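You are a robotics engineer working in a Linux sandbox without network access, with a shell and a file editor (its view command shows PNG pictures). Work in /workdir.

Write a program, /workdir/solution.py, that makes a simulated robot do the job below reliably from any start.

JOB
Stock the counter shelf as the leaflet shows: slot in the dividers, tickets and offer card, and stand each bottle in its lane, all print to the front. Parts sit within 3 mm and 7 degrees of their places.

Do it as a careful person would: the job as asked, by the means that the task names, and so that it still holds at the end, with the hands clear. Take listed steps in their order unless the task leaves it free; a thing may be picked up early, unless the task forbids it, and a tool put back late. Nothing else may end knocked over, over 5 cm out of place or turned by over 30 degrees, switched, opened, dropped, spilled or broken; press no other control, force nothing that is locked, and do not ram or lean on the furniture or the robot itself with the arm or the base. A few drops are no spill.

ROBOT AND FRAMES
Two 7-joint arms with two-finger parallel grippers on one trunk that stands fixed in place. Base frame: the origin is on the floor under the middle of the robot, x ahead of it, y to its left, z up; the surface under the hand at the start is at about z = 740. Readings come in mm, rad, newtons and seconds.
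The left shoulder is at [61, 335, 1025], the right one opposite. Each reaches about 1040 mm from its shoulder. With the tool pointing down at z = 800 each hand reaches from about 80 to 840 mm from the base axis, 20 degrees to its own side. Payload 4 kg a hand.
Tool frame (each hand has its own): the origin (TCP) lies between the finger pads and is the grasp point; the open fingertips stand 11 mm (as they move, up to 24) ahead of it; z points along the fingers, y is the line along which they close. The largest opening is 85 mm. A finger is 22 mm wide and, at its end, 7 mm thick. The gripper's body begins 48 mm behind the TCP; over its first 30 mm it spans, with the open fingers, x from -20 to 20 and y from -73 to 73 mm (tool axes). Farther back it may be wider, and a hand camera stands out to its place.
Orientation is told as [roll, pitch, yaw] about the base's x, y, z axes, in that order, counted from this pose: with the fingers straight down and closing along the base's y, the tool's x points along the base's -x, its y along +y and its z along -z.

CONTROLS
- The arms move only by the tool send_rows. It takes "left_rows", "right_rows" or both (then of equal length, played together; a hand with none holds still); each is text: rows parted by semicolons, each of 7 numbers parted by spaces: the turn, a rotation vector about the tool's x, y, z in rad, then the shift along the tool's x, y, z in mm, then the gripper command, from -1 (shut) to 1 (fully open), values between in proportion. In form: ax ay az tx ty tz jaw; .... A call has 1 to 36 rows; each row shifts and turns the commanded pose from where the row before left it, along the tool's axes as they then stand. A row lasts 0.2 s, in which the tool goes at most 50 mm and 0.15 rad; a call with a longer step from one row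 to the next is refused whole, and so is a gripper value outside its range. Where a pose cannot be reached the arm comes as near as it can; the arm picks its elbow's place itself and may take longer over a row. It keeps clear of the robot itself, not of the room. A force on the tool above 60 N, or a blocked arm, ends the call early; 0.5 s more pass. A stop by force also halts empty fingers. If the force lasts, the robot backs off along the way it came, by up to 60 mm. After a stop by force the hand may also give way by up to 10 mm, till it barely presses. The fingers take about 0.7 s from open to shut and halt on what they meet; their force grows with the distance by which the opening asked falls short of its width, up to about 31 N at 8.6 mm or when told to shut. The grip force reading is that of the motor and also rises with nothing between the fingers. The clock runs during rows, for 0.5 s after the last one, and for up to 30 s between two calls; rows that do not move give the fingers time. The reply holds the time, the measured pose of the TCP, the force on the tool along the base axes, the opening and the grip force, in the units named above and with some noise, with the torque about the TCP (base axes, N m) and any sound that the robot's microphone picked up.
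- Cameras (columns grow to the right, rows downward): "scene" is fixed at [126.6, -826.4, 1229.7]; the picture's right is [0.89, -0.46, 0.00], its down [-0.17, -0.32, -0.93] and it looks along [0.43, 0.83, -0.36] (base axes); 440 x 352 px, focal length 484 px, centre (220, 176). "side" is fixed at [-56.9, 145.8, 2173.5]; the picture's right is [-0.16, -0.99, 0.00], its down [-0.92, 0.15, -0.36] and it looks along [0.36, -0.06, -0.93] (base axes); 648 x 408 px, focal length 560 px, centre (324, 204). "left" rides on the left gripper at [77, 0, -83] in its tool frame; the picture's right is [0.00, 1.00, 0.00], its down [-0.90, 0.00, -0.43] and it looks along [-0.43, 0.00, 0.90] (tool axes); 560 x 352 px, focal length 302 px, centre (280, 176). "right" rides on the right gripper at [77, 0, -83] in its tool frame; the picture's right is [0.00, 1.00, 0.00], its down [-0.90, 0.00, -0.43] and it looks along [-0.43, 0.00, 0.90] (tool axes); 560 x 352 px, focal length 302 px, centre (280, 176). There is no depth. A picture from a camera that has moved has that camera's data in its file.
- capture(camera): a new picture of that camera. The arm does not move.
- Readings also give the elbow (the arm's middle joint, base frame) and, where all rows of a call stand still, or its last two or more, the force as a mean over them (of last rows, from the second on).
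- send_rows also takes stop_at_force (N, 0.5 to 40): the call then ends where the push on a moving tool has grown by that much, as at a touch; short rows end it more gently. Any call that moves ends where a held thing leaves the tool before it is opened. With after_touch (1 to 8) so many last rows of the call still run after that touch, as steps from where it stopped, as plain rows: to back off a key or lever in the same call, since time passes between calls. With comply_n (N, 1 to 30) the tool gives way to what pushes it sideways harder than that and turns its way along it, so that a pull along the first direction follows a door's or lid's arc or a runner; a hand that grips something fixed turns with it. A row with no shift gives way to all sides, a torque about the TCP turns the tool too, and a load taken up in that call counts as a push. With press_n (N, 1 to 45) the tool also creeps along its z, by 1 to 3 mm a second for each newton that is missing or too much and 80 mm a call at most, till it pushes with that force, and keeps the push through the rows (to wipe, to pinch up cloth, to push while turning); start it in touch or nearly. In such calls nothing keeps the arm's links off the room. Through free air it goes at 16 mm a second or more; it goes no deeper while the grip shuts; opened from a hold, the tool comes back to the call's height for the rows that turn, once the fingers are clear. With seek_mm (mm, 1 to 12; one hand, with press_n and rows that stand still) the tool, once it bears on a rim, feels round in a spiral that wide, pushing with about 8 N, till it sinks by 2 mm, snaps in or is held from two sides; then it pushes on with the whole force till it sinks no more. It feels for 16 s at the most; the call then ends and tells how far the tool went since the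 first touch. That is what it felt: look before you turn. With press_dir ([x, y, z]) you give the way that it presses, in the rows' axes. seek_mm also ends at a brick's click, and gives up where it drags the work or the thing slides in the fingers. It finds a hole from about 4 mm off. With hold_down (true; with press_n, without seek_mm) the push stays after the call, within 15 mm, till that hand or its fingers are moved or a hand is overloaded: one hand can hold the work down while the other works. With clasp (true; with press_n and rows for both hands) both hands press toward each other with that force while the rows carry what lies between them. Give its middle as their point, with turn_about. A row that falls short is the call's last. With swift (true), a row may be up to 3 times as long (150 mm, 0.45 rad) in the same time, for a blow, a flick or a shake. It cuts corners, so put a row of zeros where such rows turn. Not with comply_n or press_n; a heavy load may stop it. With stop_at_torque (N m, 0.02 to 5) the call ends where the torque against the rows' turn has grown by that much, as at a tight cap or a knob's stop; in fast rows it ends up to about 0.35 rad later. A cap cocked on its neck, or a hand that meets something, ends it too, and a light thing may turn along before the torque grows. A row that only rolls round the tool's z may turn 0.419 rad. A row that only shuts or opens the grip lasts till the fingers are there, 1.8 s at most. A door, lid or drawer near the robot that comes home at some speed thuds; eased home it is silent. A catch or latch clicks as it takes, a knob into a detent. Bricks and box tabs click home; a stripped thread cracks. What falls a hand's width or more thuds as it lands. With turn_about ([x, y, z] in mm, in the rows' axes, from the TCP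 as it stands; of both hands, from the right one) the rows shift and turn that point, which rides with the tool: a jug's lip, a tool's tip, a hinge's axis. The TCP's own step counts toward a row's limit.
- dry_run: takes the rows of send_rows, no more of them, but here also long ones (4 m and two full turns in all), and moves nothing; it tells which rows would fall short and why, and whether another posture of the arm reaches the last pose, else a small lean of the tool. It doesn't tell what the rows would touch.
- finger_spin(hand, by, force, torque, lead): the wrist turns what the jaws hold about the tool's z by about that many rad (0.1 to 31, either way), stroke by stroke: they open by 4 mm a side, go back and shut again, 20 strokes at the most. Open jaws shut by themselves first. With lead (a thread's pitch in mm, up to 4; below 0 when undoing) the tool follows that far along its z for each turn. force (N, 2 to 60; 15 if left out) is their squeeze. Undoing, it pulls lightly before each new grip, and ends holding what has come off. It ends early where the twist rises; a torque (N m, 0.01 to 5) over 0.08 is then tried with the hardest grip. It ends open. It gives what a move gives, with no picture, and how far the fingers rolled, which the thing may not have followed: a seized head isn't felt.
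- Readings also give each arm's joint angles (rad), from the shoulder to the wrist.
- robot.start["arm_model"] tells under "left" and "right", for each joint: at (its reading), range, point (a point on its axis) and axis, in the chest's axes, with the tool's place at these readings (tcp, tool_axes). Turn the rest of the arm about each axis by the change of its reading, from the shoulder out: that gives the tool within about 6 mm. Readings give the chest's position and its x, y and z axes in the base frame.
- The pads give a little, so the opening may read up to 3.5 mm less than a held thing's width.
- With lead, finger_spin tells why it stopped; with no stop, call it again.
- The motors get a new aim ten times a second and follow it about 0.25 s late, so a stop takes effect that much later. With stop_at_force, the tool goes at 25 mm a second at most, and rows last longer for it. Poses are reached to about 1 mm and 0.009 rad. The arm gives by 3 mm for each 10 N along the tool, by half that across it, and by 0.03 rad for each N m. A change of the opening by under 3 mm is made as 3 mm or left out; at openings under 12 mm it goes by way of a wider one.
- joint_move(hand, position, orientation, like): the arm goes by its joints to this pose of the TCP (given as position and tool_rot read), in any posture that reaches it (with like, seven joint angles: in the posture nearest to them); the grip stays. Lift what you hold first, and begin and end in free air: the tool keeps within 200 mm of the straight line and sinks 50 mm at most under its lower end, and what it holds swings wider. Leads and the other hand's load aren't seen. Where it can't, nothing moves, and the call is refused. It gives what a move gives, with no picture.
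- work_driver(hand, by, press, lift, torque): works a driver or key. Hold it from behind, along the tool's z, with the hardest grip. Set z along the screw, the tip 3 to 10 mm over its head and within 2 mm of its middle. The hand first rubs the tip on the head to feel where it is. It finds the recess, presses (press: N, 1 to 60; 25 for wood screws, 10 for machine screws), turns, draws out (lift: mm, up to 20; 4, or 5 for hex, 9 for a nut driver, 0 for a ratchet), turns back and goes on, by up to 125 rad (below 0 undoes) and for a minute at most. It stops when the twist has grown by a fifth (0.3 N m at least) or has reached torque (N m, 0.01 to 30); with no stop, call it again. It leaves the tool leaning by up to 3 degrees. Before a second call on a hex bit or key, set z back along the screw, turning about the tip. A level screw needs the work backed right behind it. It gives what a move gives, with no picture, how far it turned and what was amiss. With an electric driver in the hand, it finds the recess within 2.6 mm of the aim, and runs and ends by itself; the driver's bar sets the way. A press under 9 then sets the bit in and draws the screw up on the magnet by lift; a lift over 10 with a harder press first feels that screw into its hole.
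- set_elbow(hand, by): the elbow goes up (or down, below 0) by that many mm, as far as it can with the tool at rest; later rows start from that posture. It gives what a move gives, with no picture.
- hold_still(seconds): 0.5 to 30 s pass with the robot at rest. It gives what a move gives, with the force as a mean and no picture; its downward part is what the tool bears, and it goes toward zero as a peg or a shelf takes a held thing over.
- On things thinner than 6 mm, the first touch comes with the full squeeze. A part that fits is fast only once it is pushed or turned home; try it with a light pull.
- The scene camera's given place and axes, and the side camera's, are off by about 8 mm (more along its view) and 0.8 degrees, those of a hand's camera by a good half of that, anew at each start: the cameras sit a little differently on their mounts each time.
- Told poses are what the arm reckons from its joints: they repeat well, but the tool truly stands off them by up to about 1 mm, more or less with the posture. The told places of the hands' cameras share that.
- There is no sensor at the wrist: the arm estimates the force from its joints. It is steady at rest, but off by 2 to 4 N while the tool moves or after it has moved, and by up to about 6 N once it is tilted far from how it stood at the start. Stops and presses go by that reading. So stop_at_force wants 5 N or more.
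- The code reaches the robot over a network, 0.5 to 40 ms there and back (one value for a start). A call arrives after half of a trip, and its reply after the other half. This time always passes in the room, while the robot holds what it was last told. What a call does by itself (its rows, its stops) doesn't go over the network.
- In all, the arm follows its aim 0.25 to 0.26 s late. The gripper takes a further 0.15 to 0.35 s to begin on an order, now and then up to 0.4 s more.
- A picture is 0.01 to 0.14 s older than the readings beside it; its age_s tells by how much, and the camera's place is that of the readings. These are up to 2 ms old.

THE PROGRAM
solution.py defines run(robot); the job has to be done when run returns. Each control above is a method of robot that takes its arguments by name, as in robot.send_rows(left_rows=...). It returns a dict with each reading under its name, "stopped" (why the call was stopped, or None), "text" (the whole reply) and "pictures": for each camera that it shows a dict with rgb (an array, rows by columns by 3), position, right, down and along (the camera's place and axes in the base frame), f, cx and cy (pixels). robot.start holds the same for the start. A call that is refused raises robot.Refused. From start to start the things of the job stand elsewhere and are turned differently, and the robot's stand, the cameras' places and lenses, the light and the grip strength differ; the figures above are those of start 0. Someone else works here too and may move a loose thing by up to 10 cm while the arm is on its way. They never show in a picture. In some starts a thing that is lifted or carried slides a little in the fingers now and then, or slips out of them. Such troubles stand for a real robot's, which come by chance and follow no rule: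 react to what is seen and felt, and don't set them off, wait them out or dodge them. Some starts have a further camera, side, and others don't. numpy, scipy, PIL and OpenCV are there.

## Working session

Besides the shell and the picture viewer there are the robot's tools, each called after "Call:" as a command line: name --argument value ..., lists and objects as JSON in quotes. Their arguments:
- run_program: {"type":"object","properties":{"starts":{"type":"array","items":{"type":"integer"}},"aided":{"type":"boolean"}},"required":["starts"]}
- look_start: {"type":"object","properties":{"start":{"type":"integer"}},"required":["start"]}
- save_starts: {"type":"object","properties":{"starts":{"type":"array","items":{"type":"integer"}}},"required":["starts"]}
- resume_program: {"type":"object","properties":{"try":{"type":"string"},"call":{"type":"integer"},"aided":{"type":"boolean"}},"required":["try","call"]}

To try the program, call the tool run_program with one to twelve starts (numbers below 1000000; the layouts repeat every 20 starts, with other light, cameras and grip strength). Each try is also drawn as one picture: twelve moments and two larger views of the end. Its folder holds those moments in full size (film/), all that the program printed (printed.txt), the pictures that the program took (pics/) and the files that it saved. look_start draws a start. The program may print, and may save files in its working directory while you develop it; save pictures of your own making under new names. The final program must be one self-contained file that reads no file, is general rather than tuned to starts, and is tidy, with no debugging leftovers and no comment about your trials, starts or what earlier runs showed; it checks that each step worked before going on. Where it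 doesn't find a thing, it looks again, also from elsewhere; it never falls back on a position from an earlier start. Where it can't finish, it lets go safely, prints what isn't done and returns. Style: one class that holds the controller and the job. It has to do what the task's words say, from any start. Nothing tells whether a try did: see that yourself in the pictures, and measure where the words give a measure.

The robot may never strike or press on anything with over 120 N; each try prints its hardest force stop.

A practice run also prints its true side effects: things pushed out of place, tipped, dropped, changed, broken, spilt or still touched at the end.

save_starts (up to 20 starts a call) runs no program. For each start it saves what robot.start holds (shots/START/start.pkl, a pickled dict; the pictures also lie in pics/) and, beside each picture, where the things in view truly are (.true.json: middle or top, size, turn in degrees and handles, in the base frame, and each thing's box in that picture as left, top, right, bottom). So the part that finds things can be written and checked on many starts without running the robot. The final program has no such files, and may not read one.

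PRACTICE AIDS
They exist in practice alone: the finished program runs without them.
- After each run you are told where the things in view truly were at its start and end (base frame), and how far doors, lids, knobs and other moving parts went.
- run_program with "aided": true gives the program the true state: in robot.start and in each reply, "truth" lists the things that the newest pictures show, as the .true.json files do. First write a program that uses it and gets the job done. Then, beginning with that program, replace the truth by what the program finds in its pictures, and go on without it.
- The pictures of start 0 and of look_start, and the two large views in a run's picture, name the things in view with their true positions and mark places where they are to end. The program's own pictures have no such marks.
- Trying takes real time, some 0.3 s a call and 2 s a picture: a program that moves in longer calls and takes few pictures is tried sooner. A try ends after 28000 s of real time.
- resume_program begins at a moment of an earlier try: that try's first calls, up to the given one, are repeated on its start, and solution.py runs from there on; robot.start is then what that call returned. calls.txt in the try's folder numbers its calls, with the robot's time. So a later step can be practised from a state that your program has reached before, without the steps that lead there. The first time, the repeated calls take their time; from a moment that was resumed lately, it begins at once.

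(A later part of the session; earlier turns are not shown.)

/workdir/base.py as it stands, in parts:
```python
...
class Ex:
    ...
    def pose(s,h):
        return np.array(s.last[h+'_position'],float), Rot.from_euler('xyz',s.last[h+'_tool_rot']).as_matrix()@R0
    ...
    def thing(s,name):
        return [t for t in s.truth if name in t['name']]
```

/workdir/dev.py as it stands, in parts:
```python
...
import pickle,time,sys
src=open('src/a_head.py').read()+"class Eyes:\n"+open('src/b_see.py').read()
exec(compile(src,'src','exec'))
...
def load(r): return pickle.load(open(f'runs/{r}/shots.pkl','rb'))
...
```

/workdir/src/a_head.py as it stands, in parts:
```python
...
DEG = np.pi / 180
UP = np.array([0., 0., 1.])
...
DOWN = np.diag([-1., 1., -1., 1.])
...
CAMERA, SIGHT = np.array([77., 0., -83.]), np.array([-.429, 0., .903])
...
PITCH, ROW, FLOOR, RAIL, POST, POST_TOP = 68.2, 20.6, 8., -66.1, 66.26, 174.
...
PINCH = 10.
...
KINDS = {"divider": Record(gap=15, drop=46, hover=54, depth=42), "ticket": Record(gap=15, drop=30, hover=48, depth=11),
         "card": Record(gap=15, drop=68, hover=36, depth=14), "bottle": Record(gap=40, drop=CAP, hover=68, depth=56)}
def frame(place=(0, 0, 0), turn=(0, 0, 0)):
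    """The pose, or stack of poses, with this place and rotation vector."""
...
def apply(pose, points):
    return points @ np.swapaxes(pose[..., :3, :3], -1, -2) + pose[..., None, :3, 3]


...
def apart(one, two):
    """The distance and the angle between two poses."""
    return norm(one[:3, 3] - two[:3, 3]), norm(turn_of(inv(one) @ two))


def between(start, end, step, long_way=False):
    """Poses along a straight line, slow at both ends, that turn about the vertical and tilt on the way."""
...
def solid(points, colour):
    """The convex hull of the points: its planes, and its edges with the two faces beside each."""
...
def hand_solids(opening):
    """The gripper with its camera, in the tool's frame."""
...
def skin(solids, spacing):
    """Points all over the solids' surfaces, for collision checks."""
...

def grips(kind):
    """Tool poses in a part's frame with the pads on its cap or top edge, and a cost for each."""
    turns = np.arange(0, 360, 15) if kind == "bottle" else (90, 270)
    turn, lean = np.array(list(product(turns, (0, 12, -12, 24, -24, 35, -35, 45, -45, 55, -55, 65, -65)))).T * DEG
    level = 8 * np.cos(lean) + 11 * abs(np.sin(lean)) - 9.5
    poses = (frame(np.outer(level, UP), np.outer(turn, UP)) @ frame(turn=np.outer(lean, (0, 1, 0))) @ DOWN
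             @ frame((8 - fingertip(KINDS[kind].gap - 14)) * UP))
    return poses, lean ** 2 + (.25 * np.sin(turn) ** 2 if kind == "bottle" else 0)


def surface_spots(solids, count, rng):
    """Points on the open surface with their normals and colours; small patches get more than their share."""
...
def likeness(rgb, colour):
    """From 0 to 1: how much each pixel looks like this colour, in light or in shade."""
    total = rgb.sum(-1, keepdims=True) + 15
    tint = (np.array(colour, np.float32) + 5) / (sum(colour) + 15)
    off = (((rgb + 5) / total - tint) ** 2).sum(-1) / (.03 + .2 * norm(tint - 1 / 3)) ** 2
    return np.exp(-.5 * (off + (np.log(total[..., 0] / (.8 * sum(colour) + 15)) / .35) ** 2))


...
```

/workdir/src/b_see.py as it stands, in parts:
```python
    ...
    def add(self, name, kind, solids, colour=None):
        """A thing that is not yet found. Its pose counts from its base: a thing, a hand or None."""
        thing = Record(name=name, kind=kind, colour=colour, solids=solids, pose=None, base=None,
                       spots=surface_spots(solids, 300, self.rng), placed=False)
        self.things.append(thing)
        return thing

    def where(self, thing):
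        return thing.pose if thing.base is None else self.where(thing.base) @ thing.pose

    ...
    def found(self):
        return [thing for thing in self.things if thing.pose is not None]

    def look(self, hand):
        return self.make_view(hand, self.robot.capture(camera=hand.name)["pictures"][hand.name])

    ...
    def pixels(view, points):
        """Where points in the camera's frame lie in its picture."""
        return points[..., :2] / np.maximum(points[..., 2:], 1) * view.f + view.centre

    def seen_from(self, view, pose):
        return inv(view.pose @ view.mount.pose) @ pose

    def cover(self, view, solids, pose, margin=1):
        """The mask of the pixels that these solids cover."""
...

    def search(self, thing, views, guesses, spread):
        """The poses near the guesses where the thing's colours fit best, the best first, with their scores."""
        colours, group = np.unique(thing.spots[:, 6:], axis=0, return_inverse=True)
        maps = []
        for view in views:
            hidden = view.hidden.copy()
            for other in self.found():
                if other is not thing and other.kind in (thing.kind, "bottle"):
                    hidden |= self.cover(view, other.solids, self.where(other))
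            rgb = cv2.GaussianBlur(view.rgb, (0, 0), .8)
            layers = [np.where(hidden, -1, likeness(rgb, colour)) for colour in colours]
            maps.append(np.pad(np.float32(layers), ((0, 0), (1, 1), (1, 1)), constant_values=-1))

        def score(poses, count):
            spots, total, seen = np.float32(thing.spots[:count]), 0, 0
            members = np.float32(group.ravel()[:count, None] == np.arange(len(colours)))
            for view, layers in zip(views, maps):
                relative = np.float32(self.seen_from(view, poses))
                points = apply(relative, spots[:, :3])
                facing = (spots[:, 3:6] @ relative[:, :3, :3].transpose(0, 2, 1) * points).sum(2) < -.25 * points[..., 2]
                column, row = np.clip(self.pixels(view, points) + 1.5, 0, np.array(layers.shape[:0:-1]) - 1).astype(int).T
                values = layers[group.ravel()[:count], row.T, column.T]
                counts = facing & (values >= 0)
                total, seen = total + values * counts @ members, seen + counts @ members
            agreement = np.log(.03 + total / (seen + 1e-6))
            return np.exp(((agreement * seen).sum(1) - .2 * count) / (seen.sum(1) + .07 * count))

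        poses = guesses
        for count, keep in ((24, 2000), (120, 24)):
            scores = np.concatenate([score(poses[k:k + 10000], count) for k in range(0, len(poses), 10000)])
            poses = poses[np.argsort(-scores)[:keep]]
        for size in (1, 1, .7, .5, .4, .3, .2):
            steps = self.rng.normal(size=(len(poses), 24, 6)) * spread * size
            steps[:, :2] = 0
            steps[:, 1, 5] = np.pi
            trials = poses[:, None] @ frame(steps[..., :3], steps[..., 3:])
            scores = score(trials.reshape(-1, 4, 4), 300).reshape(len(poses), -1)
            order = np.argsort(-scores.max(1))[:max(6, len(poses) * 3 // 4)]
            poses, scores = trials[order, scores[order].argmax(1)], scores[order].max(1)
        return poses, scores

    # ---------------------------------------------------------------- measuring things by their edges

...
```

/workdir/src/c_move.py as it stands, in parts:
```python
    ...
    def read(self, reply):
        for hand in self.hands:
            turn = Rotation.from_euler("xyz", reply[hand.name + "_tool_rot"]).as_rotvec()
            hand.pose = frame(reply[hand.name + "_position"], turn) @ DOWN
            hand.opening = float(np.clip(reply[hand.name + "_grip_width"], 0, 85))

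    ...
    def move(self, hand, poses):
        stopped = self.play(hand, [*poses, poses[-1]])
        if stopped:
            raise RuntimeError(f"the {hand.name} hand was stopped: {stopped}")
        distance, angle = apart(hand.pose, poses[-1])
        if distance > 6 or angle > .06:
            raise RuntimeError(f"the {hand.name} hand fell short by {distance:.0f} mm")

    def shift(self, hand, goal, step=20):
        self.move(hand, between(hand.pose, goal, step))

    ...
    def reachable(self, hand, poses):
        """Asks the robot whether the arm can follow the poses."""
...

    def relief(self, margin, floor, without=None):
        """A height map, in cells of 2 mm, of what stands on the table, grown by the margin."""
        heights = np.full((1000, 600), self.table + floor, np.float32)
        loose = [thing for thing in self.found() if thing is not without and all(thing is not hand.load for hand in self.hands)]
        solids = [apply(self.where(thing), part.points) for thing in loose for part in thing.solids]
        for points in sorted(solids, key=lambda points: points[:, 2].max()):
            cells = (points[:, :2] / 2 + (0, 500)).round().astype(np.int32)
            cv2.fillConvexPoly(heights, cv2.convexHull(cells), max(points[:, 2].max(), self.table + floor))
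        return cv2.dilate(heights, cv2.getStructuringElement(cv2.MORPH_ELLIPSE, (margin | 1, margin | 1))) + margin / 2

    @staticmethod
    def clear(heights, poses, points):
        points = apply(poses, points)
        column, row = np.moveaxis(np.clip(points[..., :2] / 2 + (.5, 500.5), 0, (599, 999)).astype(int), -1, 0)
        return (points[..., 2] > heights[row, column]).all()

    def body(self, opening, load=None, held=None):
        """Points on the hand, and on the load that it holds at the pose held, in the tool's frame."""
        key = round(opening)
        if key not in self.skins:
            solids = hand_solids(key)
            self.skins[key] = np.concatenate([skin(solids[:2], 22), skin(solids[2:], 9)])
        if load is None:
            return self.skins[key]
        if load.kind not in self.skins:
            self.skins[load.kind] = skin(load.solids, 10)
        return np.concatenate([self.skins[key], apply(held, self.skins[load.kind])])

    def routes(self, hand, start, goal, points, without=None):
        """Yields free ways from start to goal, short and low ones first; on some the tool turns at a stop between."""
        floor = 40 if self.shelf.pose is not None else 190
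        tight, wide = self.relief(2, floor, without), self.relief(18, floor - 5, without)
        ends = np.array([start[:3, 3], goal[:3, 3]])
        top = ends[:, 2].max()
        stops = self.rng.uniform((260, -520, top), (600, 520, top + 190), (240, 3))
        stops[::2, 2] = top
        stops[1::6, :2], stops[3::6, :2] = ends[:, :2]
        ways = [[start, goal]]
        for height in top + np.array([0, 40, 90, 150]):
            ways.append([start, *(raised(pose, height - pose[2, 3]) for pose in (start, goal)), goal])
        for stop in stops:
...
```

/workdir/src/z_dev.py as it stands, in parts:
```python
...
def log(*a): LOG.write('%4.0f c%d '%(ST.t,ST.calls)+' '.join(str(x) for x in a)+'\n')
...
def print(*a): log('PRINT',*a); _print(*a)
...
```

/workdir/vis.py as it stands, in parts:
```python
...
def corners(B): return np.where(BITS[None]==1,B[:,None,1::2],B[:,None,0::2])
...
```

View /workdir/start0/pics/000_scene.png

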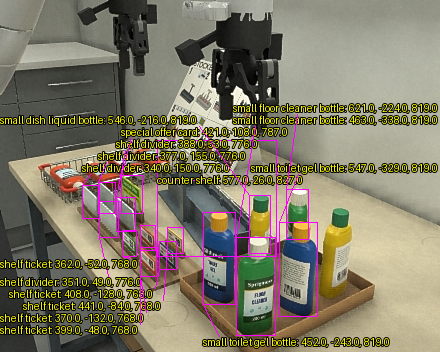

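View /workdir/start0/pics/000_side.png

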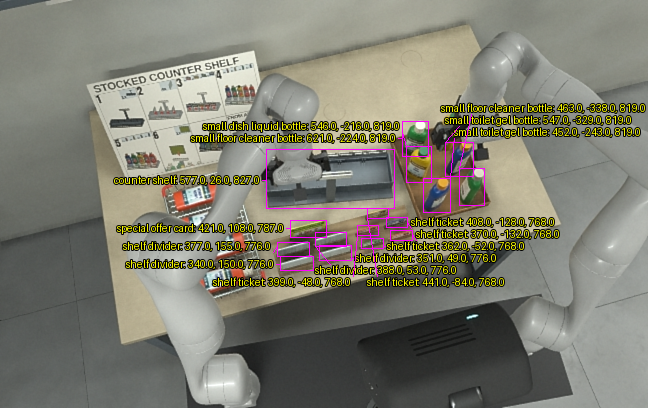

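```bash
cd /workdir && ls runs runs/008* && cut -c1-220 runs/008*/log.txt | grep -v "  fit" | head -120
```

```text
runs:
002_start1
003_start1
004_start11
005_start11
006_start11
007_start2
007_start3
007_start4
007_start5
007_start7
007_start8
008_start11

runs/008_start11:
calls.txt
film
film.png
log.txt
pics
printed.txt
solution.py
v
   0 c1 DRY every row is in reach
   8 c5  look#1 left [ 401.3  241.3 1054.2] y45.1 t0.2 w 85.0 q567 [0.  1.3 2.1] model -1.9 s0.20
  12 c8  look#2 left [ 588.6  247.4 1036.4] y149.7 t0.3 w 85.0 q567 [-0.   1.5  0.4] model -0.2 s0.38
  15 c11  look#3 left [ 565.8   60.  1017.7] y-179.6 t0.1 w 85.0 q567 [-0.1  1.5 -0.5] model 0.6 s0.52
  19 c14  look#4 left [ 470.    12.4 1033. ] y89.9 t16.9 w 85.0 q567 [-0.1  1.1  1. ] model -1.0 s0.01
  23 c17  look#5 left [ 378.7  -24.9 1018.3] y14.8 t0.1 w 85.0 q567 [0.3 1.3 1.8] model -1.9 s0.18
  30 c22  look#6 right [ 400.3 -240.1 1054.5] y-44.6 t0.0 w 85.0 q567 [0.3 1.4 1.7] model 1.9 s0.20
  35 c25  look#7 right [ 588.5 -250.  1035.9] y-150.4 t0.2 w 85.0 q567 [0.3 1.5 0.1] model 0.2 s0.37
  37 c28  look#8 right [ 563.6  -60.1 1018.3] y-179.9 t0.1 w 85.0 q567 [ 0.3  1.5 -0.7] model -0.6 s0.51
  42 c31  look#9 right [ 470.3  -12.2 1034.4] y-89.9 t17.2 w 85.0 q567 [0.3 1.2 0.7] model 1.0 s0.01
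  45 c34  look#10 right [ 378.4   24.5 1018.1] y-14.9 t0.1 w 85.0 q567 [0.7 1.5 1.5] model 1.9 s0.18
  45 c34   search shelf [45. 45. 45.] [501.3  23.8 740.2] y3.6 t0.3
  45 c34   search rack [40. 40. 40.] [361.5  -7.2 740.1] y3.1 t0.1
  45 c34   calib (array([ 617., 1102., 1767., 1983., 2529.,  487.,  807., 1783., 2219., 2533.]), array([ 783, 1344, 2154, 2748, 3167,  604, 1084, 2240, 2895, 3073])) [(array([ -0. ,   1.6, -10.4]), array([ 2.9,  0.8, -0.
  45 c34   search blue bottle 0 [45. 45. 45.] [ 506.9 -350.9  879.5] y-153.5 t0.1
  45 c34   search green bottle 1 [49. 48. 48.] [ 414.  -369.7  883.9] y102.9 t0.2
  45 c34   search yellow bottle 2 [52. 51. 51.] [ 497.6 -256.8  882.9] y127.8 t0.1
  45 c34   search red bottle 3 [32. 32. 32.] [553.2 308.8 885.3] y-93.0 t0.1
  45 c34   search red bottle 3 [47. 46. 45.] [383.2 409.3 762.3] y94.8 t90.0
  45 c34   search red bottle 4 [36. 36. 35.] [767.1 335.9 883.9] y172.2 t0.2
  45 c34   search red bottle 4 [42. 42. 40.] [472.3 288.4 760.6] y-86.4 t90.0
  45 c34   search blue bottle 5 [46. 46. 45.] [ 416.  -262.   885.9] y43.7 t0.1
  45 c34   search green bottle 6 [30. 30. 30.] [ 659.4 -306.8  881.3] y-135.4 t0.2
  45 c34   search green bottle 6 [35. 33. 33.] [ 362.6 -601.5  761.6] y154.9 t89.7
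  45 c34   search yellow bottle 7 [48. 48. 48.] [ 589.2 -345.   880.4] y-78.3 t0.0
  45 c34   search red bottle 8 [39. 39. 39.] [759.4 332.4 881.6] y-163.5 t0.3
  45 c34   search red bottle 8 [45. 44. 43.] [559.9 295.2 761. ] y-84.1 t89.9
  45 c34   search red bottle 9 [33. 32. 32.] [769.8 350.2 884.8] y175.1 t0.1
  45 c34   search red bottle 9 [45. 45. 44.] [313.7 273.7 761.2] y95.3 t89.7
  45 c34   label flipped red bottle 9 T?
  45 c34 PICK divider 2 right [311.1  34.8 793.8] y2.7 t0.1 grip [ 0.   3.5 17.2] y-90.0 t12.0
  76 c38  look#11 right [311.4  38.3 855.6] y-87.4 t12.1 w 14.8 q567 [0.6 1.2 0.1] model 0.3 s0.00
  86 c47   held w 2.9 Terr [0.5 0.8 0.6] -0 tt0
  92 c50  look#12 right [493.6 124.7 865. ] y3.4 t12.0 w 2.9 q567 [1.  1.3 1.7] model 2.0 s0.31
  99 c54   stopped: stopped in row 18 (right hand): the force on the tool changed by as much as was asked; the
  99 c54   release [  0.4 102.6  54.7] y90.2 t0.3 F [0.2, -1.0, 1.8] Terr [0.2 0.5 0.4] -0 tt1
 101 c57  look#13 right [492.8 124.5 858.1] y3.7 t10.9 w 14.8 q567 [1.  1.2 1.8] model 2.1 s0.32
 101 c57 INSPECT divider 2 True [ 0.1 -0.5 -1.2] [-0.1 -0.1  0.1] real 137
 101 c57 PICK divider 3 right [349.8  36.8 794.3] y2.7 t0.1 grip [ 0.   3.5 17.2] y-90.0 t12.0
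 108 c60  look#14 right [350.   40.4 857.1] y-87.3 t12.0 w 14.8 q567 [0.6 1.3 0.2] model 0.4 s0.00
 118 c69   held w 2.9 Terr [0.2 1.6 1.7] 0 tt0
 124 c71   SOUND ['heard: thud, thud']
 124 c72  look#15 right [497.5  58.  865.3] y3.6 t11.9 w 2.9 q567 [1.  1.2 1.7] model 2.1 s0.33
 131 c76   stopped: stopped in row 16 (right hand): the force on the tool changed by as much as was asked; the
 131 c76   release [ 0.6 34.3 55.5] y89.7 t0.6 F [2.1, -0.8, 2.2] Terr [0.7 1.1 1.1] -0 tt1
 133 c79  look#16 right [496.3  56.6 859.3] y3.5 t9.7 w 14.8 q567 [1.  1.2 1.8] model 2.1 s0.36
 133 c79 INSPECT divider 3 True [-0.1 -1.  -0.3] [-0.3  0.3 -0. ] real 188
 133 c79 PICK divider 0 right [307.  136.9 794.5] y2.7 t0.0 grip [ 0.   3.5 17.2] y-90.0 t12.0
 140 c82  look#17 right [307.1 141.6 855.5] y-87.5 t12.3 w 14.8 q567 [0.6 1.4 0.1] model 0.3 s0.29
 143 c85  look#18 right [ 327.3   90.5 1019.2] y-75.1 t0.2 w 14.8 q567 [0.5 1.4 0.5] model 0.6 s0.15
 143 c85   search rack [30. 29. 29.] [373.5 -72.5 739.9] y-176.3 t0.1
 146 c88  look#19 right [ 303.6   81.9 1018.5] y-59.8 t0.2 w 14.8 q567 [0.5 1.4 0.6] model 0.9 s0.06
 146 c88   search rack [37. 36. 36.] [367.    2.1 741.9] y2.5 t0.2
 146 c88 PRINT Setback: the divider 0 is not as it was
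 146 c88 PICK divider 0 right [326.6 138.4 794.1] y2.3 t0.2 grip [ 0.   3.5 17.2] y-90.0 t12.0
 149 c91  look#20 right [326.1 141.6 855.8] y-87.7 t12.0 w 14.8 q567 [0.6 1.4 0.2] model 0.3 s0.33
 151 c94  look#21 right [ 345.6   92.  1018.2] y-75.3 t0.0 w 14.8 q567 [0.5 1.4 0.5] model 0.7 s0.21
 151 c94   search rack [32. 32. 31.] [ 376.9 -119.8  740.8] y-174.9 t0.2
 154 c97  look#22 right [ 322.7   83.1 1017.6] y-60.0 t0.3 w 14.8 q567 [0.5 1.4 0.7] model 0.9 s0.11
 154 c97   search rack [30. 29. 29.] [351.  181.7 740.3] y6.6 t0.5
 159 c100  look#23 right [ 394.6   92.4 1016.9] y-104.9 t0.4 w 14.8 q567 [0.4 1.5 0.1] model 0.3 s0.35
 159 c100   search rack [29. 28. 28.] [365.4 132.  740.4] y2.4 t0.1
 164 c103  look#24 right [ 465.     0.4 1018.4] y-179.7 t0.3 w 14.8 q567 [ 0.2  1.4 -0.8] model -0.8 s0.27
 164 c103   search rack [39. 39. 39.] [ 421.  -157.1  740.1] y1.8 t0.3
 164 c103 PRINT Setback: the rack is nowhere to be seen
 164 c103 PICK divider 0 right [326.6 138.4 794.1] y2.3 t0.2 grip [ 0.   3.5 17.2] y-90.0 t12.0
 171 c106  look#25 right [326.8 142.3 856. ] y-87.8 t11.9 w 14.8 q567 [0.6 1.4 0.1] model 0.3 s0.33
 173 c109  look#26 right [ 346.    92.7 1017.9] y-75.0 t0.2 w 14.8 q567 [0.5 1.5 0.5] model 0.7 s0.22
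 173 c109   search rack [29. 28. 28.] [398.3 -89.9 740.5] y-168.4 t0.3
 176 c112  look#27 right [ 322.    83.  1017.3] y-60.0 t0.1 w 14.8 q567 [0.5 1.4 0.7] model 0.9 s0.11
 176 c112   search rack [32. 30. 29.] [367.7   2.3 740.5] y2.0 t0.2
 176 c112 PRINT Setback: the divider 0 is not as it was
 176 c112 PICK divider 0 right [326.7 138.4 793.4] y2.2 t0.2 grip [ 0.   3.5 17.2] y-90.0 t12.0
 179 c115  look#28 right [327.2 142.3 855.3] y-87.6 t12.2 w 14.8 q567 [0.6 1.4 0.1] model 0.3 s0.33
 182 c118  look#29 right [ 346.3   91.8 1018.4] y-75.4 t0.3 w 14.8 q567 [0.5 1.4 0.5] model 0.7 s0.21
 182 c118   search rack [32. 32. 31.] [402.5 -83.1 739.9] y-167.0 t0.3
 185 c121  look#30 right [ 323.2   82.2 1018.2] y-59.7 t0.2 w 14.8 q567 [0.5 1.4 0.7] model 0.9 s0.11
 185 c121   search rack [29. 29. 28.] [356.2 176.7 740. ] y4.5 t0.2
 190 c124  look#31 right [ 394.9   92.8 1018.4] y-105.1 t0.2 w 14.8 q567 [0.4 1.5 0.1] model 0.3 s0.37
 190 c124   search rack [30. 30. 29.] [ 438.1 -183.3  739.5] y53.8 t0.1
 195 c127  look#32 right [ 464.9    0.4 1017.8] y179.8 t0.2 w 14.8 q567 [ 0.2  1.4 -0.9] model -0.9 s0.26
 195 c127   search rack [34. 34. 34.] [ 416.2 -199.1  740. ] y-0.4 t0.3
 195 c127 PRINT Setback: the rack is nowhere to be seen
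 195 c127 PICK divider 0 right [326.7 138.4 793.4] y2.2 t0.2 grip [ 0.   3.5 17.2] y-90.0 t12.0
 202 c130  look#33 right [325.6 141.4 855.8] y-87.7 t12.2 w 14.8 q567 [0.6 1.4 0.1] model 0.3 s0.33
 204 c133  look#34 right [ 345.2   92.3 1018.7] y-74.9 t0.3 w 14.8 q567 [0.5 1.4 0.5] model 0.7 s0.21
 204 c133   search rack [34. 34. 33.] [397.5 -88.8 740.2] y-168.7 t0.2
 207 c136  look#35 right [ 323.1   82.3 1017.8] y-59.8 t0.2 w 14.8 q567 [0.5 1.4 0.7] model 0.9 s0.11
 207 c136   search rack [32. 32. 32.] [366.9  64.8 739.7] y3.2 t0.6
 212 c139  look#36 right [ 394.7   92.5 1018.1] y-105.1 t0.4 w 14.8 q567 [0.4 1.5 0.1] model 0.2 s0.35
 212 c139   search rack [28. 28. 27.] [ 453.9 -208.1  740. ] y35.0 t0.2
 217 c142  look#37 right [ 465.     0.1 1018. ] y179.9 t0.4 w 14.8 q567 [ 0.2  1.4 -0.9] model -0.9 s0.28
 217 c142   search rack [38. 37. 36.] [ 417.4 -154.8  740.2] y0.1 t0.6
 217 c142 PRINT Setback: the rack is nowhere to be seen
 217 c142 PICK divider 0 right [326.7 138.4 793.4] y2.2 t0.2 grip [ 0.   3.5 17.2] y-90.0 t12.0
 224 c145  look#38 right [326.2 142.4 856.4] y-87.8 t12.0 w 14.8 q567 [0.6 1.4 0.1] model 0.3 s0.33
 226 c148  look#39 right [ 345.9   91.6 1018.1] y-75.2 t0.2 w 14.8 q567 [0.5 1.5 0.5] model 0.7 s0.21
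 226 c148   search rack [35. 34. 34.] [401.7 -88.7 740.1] y-167.1 t0.1
 229 c151  look#40 right [ 324.2   82.8 1018.6] y-59.6 t0.2 w 14.8 q567 [0.5 1.4 0.7] model 0.9 s0.11
 229 c151   search rack [29. 29. 27.] [351.9 178.7 741. ] y6.4 t0.2
 234 c154  look#41 right [ 394.8   92.6 1016.7] y-105.1 t0.4 w 14.8 q567 [0.5 1.5 0.1] model 0.3 s0.36
 234 c154   search rack [28. 27. 26.] [ 437.7 -181.2  740.7] y54.7 t0.4
 239 c157  look#42 right [ 465.    -0.3 1018.4] y-179.9 t0.3 w 14.8 q567 [ 0.2  1.4 -0.9] model -0.8 s0.26
 239 c157   search rack [35. 34. 34.] [ 417.8 -153.3  740.2] y0.2 t0.1
 239 c157 PRINT Setback: the rack is nowhere to be seen
 239 c157 Traceback (most recent call last):
  File "solution.py", line 1031, in run
    try: Dev(Wrap(robot)).work()
         ~~~~~~~~~~~~~~~~~~~~~^^
  File "solution.py", line 951, in work
    self.stock("divider", None, frame((0, y + PITCH / 2, FLOOR + KINDS["divider"].drop), np.pi / 2 * UP))
    ~~~~~~~~~~^^^^^^^^^^^^^^^^^^^^^^^^^^^^^^^^^^^^^^^^^^^^^^^^^^^^^^^^^^^^^^^^^^^^^^^^^^^^^^^^^^^^^^^^^^^
  File "solution.py", line 944, in stock
    raise RuntimeError(f"the {part.name} is not in its place")
RuntimeError: the divider 0 is not in its place

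 239 c157 END real 349
```

```bash
cd /workdir && cat truth.py | head -30; python - <<'E'
import json,glob,numpy as np
for s in range(20):
    T={}
    for f in glob.glob(f'shots/{s}/pics/*.true.json'):
        d=json.load(open(f)); d=d if isinstance(d,list) else d.get('things',d)
        for x in d: T[(x['name'],tuple(np.round(x['centre'])))]=x
    o={}
    for (n,c),x in T.items(): o.setdefault(n.split()[-1],[]).append(x)
    sh=o.get('shelf',[{}])[0]
    print(s,'shelf',sh.get('centre'),sh.get('yaw'),'tick',[x['yaw'] for x in o.get('ticket',[])],'card',[(x['centre'],x['yaw']) for x in o.get('card',[])],'div',[x['yaw'] for x in o.get('divider',[])], 'bx',max([x['centre'][0] for x in o.get('bottle',[])] or [0]),min([x['centre'][1] for x in o.get('bottle',[])] or [0]))
E
```

```text
import json,glob
def truth(s):
    out={}
    for f in glob.glob(f'shots/{s}/pics/*.true.json'):
        for t in json.load(open(f))['things']:
            out[(t['name'],tuple(t['centre']))]=t
    return [out[k] for k in sorted(out)]
if __name__=='__main__':
    import pickle
    for s in range(20):
        d=pickle.load(open(f'shots/{s}/start.pkl','rb'))
        print('==',s,d['left_position'],d['right_position'],d['chest position'],list(d['pictures']), d['pictures']['left']['f'],d['pictures']['right']['f'])
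        last=None
        for t in truth(s):
            if t['name']!=last: print('\n ' if last else ' ',t['name'],t['size'],end=': '); last=t['name']
            print([int(v) for v in t['centre']],int(t['yaw']),t['tilt'] or '',end='; ')
        print()
0 shelf [577.0, 26.0, 827.0] 85.0 tick [-84.0, -84.0, -84.0, -84.0, -84.0] card [([421.0, 108.0, 787.0], -84.0)] div [-84.0, -84.0, -84.0, -84.0] bx 621.0 -338.0
1 shelf [620.0, 19.0, 827.0] -94.0 tick [-96.0, -96.0, -96.0, -96.0, -96.0] card [([510.0, 133.0, 787.0], -96.0)] div [-96.0, -96.0, -96.0, -96.0] bx 665.0 -335.0
2 shelf [596.0, 27.0, 827.0] -85.0 tick [-88.0, -88.0, -88.0, -88.0, -88.0] card [([458.0, 112.0, 787.0], -88.0)] div [-88.0, -88.0, -88.0, -88.0] bx 634.0 -338.0
3 shelf [519.0, -35.0, 827.0] -77.0 tick [-86.0, -86.0, -86.0, -86.0] card [([382.0, 39.0, 787.0], -86.0)] div [-86.0, -86.0, -86.0, -86.0] bx 560.0 -450.0
4 shelf [528.0, 38.0, 827.0] -94.0 tick [-100.0, -100.0, -100.0, -100.0, -100.0] card [([417.0, 97.0, 787.0], -100.0)] div [-100.0, -100.0, -100.0, -100.0] bx 536.0 -357.0
5 shelf [559.0, -101.0, 827.0] -103.0 tick [-95.0, -95.0, -95.0, -95.0, -95.0] card [([425.0, -15.0, 787.0], -95.0)] div [-95.0, -95.0, -95.0, -95.0] bx 570.0 -482.0
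6 shelf [631.0, 41.0, 827.0] -87.0 tick [-83.0, -83.0, -83.0, -83.0, -83.0] card [([489.0, 85.0, 787.0], -83.0)] div [-83.0, -83.0, -83.0, -83.0] bx 694.0 -384.0
7 shelf [548.0, 54.0, 827.0] -90.0 tick [-88.0, -88.0, -88.0, -88.0, -88.0] card [([417.0, 123.0, 787.0], -88.0)] div [-88.0, -88.0, -88.0, -88.0] bx 607.0 -341.0
8 shelf [551.0, -21.0, 827.0] -95.0 tick [-93.0, -93.0, -93.0, -93.0, -93.0] card [([415.0, 91.0, 787.0], -93.0)] div [-93.0, -93.0, -93.0, -93.0] bx 569.0 -367.0
9 shelf [647.0, 17.0, 827.0] -97.0 tick [-95.0, -95.0, -95.0, -95.0, -95.0] card [([528.0, 118.0, 787.0], -95.0)] div [-95.0, -95.0, -95.0, -95.0] bx 682.0 -345.0
10 shelf [506.0, 52.0, 827.0] -84.0 tick [-81.0, -81.0, -81.0, -81.0, -81.0] card [([370.0, 104.0, 787.0], -81.0)] div [-81.0, -81.0, -81.0, -81.0] bx 586.0 -350.0
11 shelf [503.0, 23.0, 827.0] -87.0 tick [-87.0, -87.0, -87.0, -87.0, -87.0] card [([385.0, 89.0, 787.0], -87.0)] div [-87.0, -87.0, -87.0, -87.0] bx 584.0 -369.0
12 shelf [576.0, -69.0, 827.0] -88.0 tick [-96.0, -96.0, -96.0, -96.0, -96.0] card [([455.0, 60.0, 787.0], -96.0)] div [-96.0, -96.0, -96.0, -96.0] bx 589.0 -411.0
13 shelf [519.0, -15.0, 827.0] -101.0 tick [-97.0, -97.0, -97.0, -97.0, -97.0] card [([412.0, 97.0, 787.0], -97.0)] div [-97.0, -97.0, -97.0, -97.0] bx 551.0 -382.0
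14 shelf [557.0, 57.0, 827.0] -80.0 tick [-89.0, -89.0, -89.0, -89.0, -89.0] card [([409.0, 152.0, 787.0], -89.0)] div [-89.0, -89.0, -89.0, -89.0] bx 592.0 -311.0
15 shelf [502.0, 32.0, 827.0] -96.0 tick [-95.0, -95.0, -95.0, -95.0, -95.0] card [([373.0, 109.0, 787.0], -95.0)] div [-95.0, -95.0, -95.0, -95.0] bx 517.0 -360.0
16 shelf [634.0, 38.0, 827.0] -84.0 tick [-89.0, -89.0, -89.0, -89.0, -89.0] card [([491.0, 130.0, 787.0], -89.0)] div [-89.0, -89.0, -89.0, -89.0] bx 679.0 -329.0
17 shelf [477.0, 80.0, 827.0] -97.0 tick [-88.0, -88.0, -88.0, -88.0, -88.0] card [([340.0, 174.0, 787.0], -88.0)] div [-88.0, -88.0, -88.0, -88.0] bx 503.0 -292.0
18 shelf [637.0, 32.0, 827.0] -88.0 tick [-87.0, -87.0, -87.0, -87.0, -87.0] card [([516.0, 92.0, 787.0], -87.0)] div [-87.0, -87.0, -87.0, -87.0] bx 705.0 -384.0
19 shelf [594.0, 31.0, 827.0] -89.0 tick [-84.0, -84.0, -84.0, -84.0, -84.0] card [([443.0, 107.0, 787.0], -84.0)] div [-84.0, -84.0, -84.0, -84.0] bx 642.0 -350.0
```

```bash
cd /workdir && cp -r src src_old008 && python - <<'E'
import re
def sub(path,a,b,count=1):
    s=open(path).read(); assert a in s,(path,a); open(path,'w').write(s.replace(a,b,count))
# ---- b_see
p='src/b_see.py'
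sub(p,'''        thing = Record(name=name, kind=kind, colour=colour, solids=solids, pose=None, base=None,
                       spots=surface_spots(solids, 300, self.rng), placed=False)
''','''        thing = Record(name=name, kind=kind, colour=colour, solids=solids, pose=None, base=None, placed=False)
''')
sub(p,'''        return [thing for thing in self.things if thing.pose is not None]
''','''        return [thing for thing in self.things if thing.pose is not None and (thing.base is None or thing.base.pose is not None)]

    def carried(self, thing):
        return [other for other in self.things if other.base is thing]
''')
s=open(p).read()
a=s.index('    def search('); b=s.index('    # ---------------------------------------------------------------- measuring')
s=s[:a]+'''    def search(self, thing, views, guesses, spread):
        """Distinct poses near the guesses where the colours of the thing and its parts fit best, and their scores."""
        spots = np.float32(surface_spots(thing.solids + [solid(apply(other.pose, part.points), part.colour)
                                                         for other in self.carried(thing) for part in other.solids], 300, self.rng))
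        colours, group = np.unique(spots[:, 6:], axis=0, return_inverse=True)
        maps = []
        for view in views:
            hidden = view.hidden.copy()
            for other in self.found():
                if other is not thing and other.base is not thing and other.kind in (thing.kind, "bottle"):
                    hidden |= self.cover(view, other.solids, self.where(other))
            rgb = cv2.GaussianBlur(view.rgb, (0, 0), .8)
            layers = [np.where(hidden, -1, likeness(rgb, colour)) for colour in colours]
            maps.append(np.pad(np.float32(layers), ((0, 0), (1, 1), (1, 1)), constant_values=-1))

        def score(poses, count):
            members, total, seen = np.float32(group.ravel()[:count, None] == np.arange(len(colours))), 0, 0
            for view, layers in zip(views, maps):
                relative = np.float32(self.seen_from(view, poses))
                points = apply(relative, spots[:count, :3])
                facing = (spots[:count, 3:6] @ relative[:, :3, :3].transpose(0, 2, 1) * points).sum(2) < -.25 * points[..., 2]
                column, row = np.clip(self.pixels(view, points) + 1.5, 0, np.array(layers.shape[:0:-1]) - 1).astype(int).T
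                values = layers[group.ravel()[:count], row.T, column.T]
                counts = facing & (values >= 0)
                total, seen = total + values * counts @ members, seen + counts @ members
            agreement = np.log(.03 + total / (seen + 1e-6))
            return np.exp(((agreement * seen).sum(1) - .2 * count) / (seen.sum(1) + .07 * count))

        def distinct(poses, scores, count):
            probes, left, kept = apply(poses, spots[:12, :3]), scores.copy(), []
            while len(kept) < count and left.max() > 0:
                kept.append(left.argmax())
                left[norm(probes - probes[kept[-1]], axis=2).max(1) < 2 * spread[:3].max()] = 0
            return poses[kept], scores[kept]

        scores = np.concatenate([score(guesses[k:k + 10000], 24) for k in range(0, len(guesses), 10000)])
        poses = guesses[np.argsort(-scores)[:2000]]
        poses, scores = distinct(poses, score(poses, 120), 24)
        for size in (1, 1, .7, .5, .4, .3, .2):
            steps = self.rng.normal(size=(len(poses), 24, 6)) * spread * size
            steps[:, 0] = 0
            trials = poses[:, None] @ frame(steps[..., :3], steps[..., 3:])
            scores = score(trials.reshape(-1, 4, 4), 300).reshape(len(poses), -1)
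            poses, scores = distinct(trials[np.arange(len(poses)), scores.argmax(1)], scores.max(1), max(6, len(poses) * 3 // 4))
        return poses, scores

'''+s[b:]
open(p,'w').write(s)

# ---- c_move
p='src/c_move.py'
s=open(p).read()
a=s.index('    def relief(')
s=s[:a]+'''    def relief(self, margin, floor, without=None):
        """A height map, in cells of 2 mm, of what stands on the table, grown by the margin."""
        heights = np.full((1000, 600), self.table + floor, np.float32)
        solids = [apply(self.where(thing), part.points) for thing in self.standing() if thing is not without for part in thing.solids]
        for points in sorted(solids, key=lambda points: points[:, 2].max()):
            cells = (points[:, :2] / 2 + (0, 500)).round().astype(np.int32)
            cv2.fillConvexPoly(heights, cv2.convexHull(cells), max(points[:, 2].max(), self.table + floor))
        return cv2.dilate(heights, cv2.getStructuringElement(cv2.MORPH_ELLIPSE, (margin | 1, margin | 1))) + margin / 2

    def standing(self):
        return [thing for thing in self.found() if all(thing is not hand.load for hand in self.hands)]

    @staticmethod
    def clear(heights, poses, points):
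        points = apply(poses, points)
        column, row = np.moveaxis(np.clip(points[..., :2] / 2 + (.5, 500.5), 0, (599, 999)).astype(int), -1, 0)
        return (points[..., 2] > heights[row, column]).all()

    def body(self, opening, load=None, held=None):
        """Points on the hand, and on the load that it holds at the pose held, in the tool's frame."""
        key = round(opening)
        if key not in self.skins:
            solids = hand_solids(key)
            self.skins[key] = np.concatenate([skin(solids[:2], 22), skin(solids[2:], 9)])
        return self.skins[key] if load is None else np.concatenate([self.skins[key], apply(held, corners(load))])

    def bulk(self, hand):
        return self.body(hand.opening, hand.load, hand.load and hand.load.pose)

    def aloft(self, poses, points):
        """The poses, raised till these points pass over everything, wherever on the table it may stand."""
        tops = [self.where(thing)[2, 3] + PINCH for thing in self.standing() if thing.kind == "card"]
        lack = max([self.table + POST_TOP] + tops) + 12 - apply(poses, points)[..., 2].min(-1)
        return frame(np.maximum(lack, 0)[..., None] * UP) @ poses

    def routes(self, hand, start, goal, points):
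        """Yields ways up, across and down that suit the arm, short ones first; on some the tool turns at a stop between."""
        first, last = self.aloft(np.array([start, goal]), points)
        stops = self.rng.uniform((260, -520), (600, 520), (40, 2))
        stops = sorted(stops, key=lambda stop: norm(stop - first[:2, 3]) + norm(stop - last[:2, 3]))
        ways = [[first, *(frame((*(stop - pose[:2, 3]), 0)) @ pose for pose in (first, last)), last] for stop in stops]
        limit = max(1, self.strain(hand, np.array([start, first]))[0].max() + .05)
        for way, long_way in product([[first, last]] + ways, (False, True)):
            across = np.concatenate([between(*leg, 40, long_way) for leg in zip(way, way[1:])])
            poses = np.concatenate([between(start, first, 30), self.aloft(across, points), between(last, goal, 30)])
            strain, twist = self.strain(hand, poses)
            if strain.max() < limit and abs(np.diff(twist)).max() < 1:
                yield poses

    def travel(self, hand, goal):
        """Takes the hand, with what it holds, to the goal. The other hand makes room first."""
        if self.active not in (None, hand.name):
            self.park(*(other for other in self.hands if other is not hand))
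        self.active = hand.name
        distance, angle = apart(hand.pose, goal)
        if distance < 10 and angle < .2:
            return self.shift(hand, goal)
        for poses in islice(self.routes(hand, hand.pose, goal, self.bulk(hand)), 6):
            if self.reachable(hand, poses):
                return self.move(hand, poses)
        raise RuntimeError(f"the {hand.name} hand finds no way")

    def park(self, hand):
        self.active = None
        self.travel(hand, frame((330, 520 * hand.side, self.table + 320), 100 * DEG * hand.side * UP) @ DOWN)
        self.active = None

    def view_from(self, hand, point, distance, heading=None, lean=0.):
        """Takes a picture of the point from this far, with the tool turned about the vertical much as asked."""
        leans = [(0, 0, 0)] + [(size * np.cos(a), size * np.sin(a), 0) for size in (.3, .6) for a in np.arange(8) * np.pi / 4]
        turns = frame(turn=np.outer(np.arange(24) * 15 * DEG, UP)) @ DOWN
        poses = (frame(turn=leans)[:, None] @ turns).reshape(-1, 4, 4)
        poses[:, :3, 3] = point - poses[:, :3, :3] @ (CAMERA + distance * SIGHT)
        poses = self.aloft(poses, self.bulk(hand))
        wanted = hand.pose[:3, 1] if heading is None else np.array([-np.sin(heading), np.cos(heading), 0])
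        strain = self.strain(hand, poses)[0]
        costs = (2 * strain ** 3 + (.3 if heading is None else 1.5) * (1 - poses[:, :3, 1] @ wanted) + 9 * (strain > .85)
                 + 1.5 * abs(np.arccos(np.clip(-poses[:, 2, 2], -1, 1)) - lean) + 3 * np.maximum(poses[:, 2, :3] @ SIGHT + .8, 0))
        self.travel(hand, poses[costs.argmin()])
        return self.look(hand)

    def choices(self, part, source, goal):
        """Yields hands and grips, the easiest first, that can take the part at source and hold it at goal."""
        kind, (poses, costs) = KINDS[part.kind], grips(part.kind)
        ends = np.array([source, goal])
        stations = np.concatenate([ends, self.aloft(ends, corners(part))])[:, None] @ poses
        fits = (abs(stations[:2, :, 2, 1]) < .13).all(0) & (stations[1, :, 2, :3] @ SIGHT < -.75)
        fits &= ((stations[:2, :, 2, 3] > self.table + 80) | (stations[:2, :, 2, 2] < -.8)).all(0)
        options = []
        for hand in self.hands:
            strain = self.strain(hand, stations.reshape(-1, 4, 4))[0].reshape(4, -1).max(0)
            change = .1 * (self.active not in (None, hand.name))
            options += [(costs[k] + strain[k] ** 3 + change, hand, poses[k]) for k in np.flatnonzero(fits & (strain < .92))]
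        points = self.body(kind.gap)
        low, high = self.relief(2, 0, part), self.relief(8, 40, part)
        for _, hand, grip in sorted(options, key=lambda option: option[0]):
            if self.clear(low, ends @ grip, points) and self.clear(high, ends @ grip, points[points[:, 2] < -40]):
                yield hand, grip

    def plan(self, part, goal):
        """A hand and a grip with which the part can be carried to the goal, or None."""
        source = self.where(part)
        for hand, grip in islice(self.choices(part, source, goal), 8):
            if any(True for _ in self.routes(hand, source @ grip, goal @ grip, self.body(KINDS[part.kind].gap, part, inv(grip)))):
                return hand, grip
        return None
'''
open(p,'w').write(s)
sub('src/a_head.py','''def grips(kind):''','''def corners(thing):
    return np.concatenate([part.points for part in thing.solids])


def grips(kind):''')
E
grep -n "corners" src/*.py
```

```text
src/a_head.py:107:    edges = np.array([(*np.delete(corners, k), face[i], face[other]) for i, corners in enumerate(hull.simplices)
src/a_head.py:156:    """A divider with its round corners, or a ticket or card with the panel printed on its front."""
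src/a_head.py:211:def corners(thing):
src/b_see.py:59:                corners = apply(pose, part.points)
src/b_see.py:60:                corners = corners[:, :2] / np.maximum(corners[:, 2:], 1)
src/b_see.py:61:                near = np.flatnonzero(((high > corners.min(0)) & (low < corners.max(0))).all(1))
src/c_move.py:99:        return self.skins[key] if load is None else np.concatenate([self.skins[key], apply(held, corners(load))])
src/c_move.py:160:        stations = np.concatenate([ends, self.aloft(ends, corners(part))])[:, None] @ poses
```

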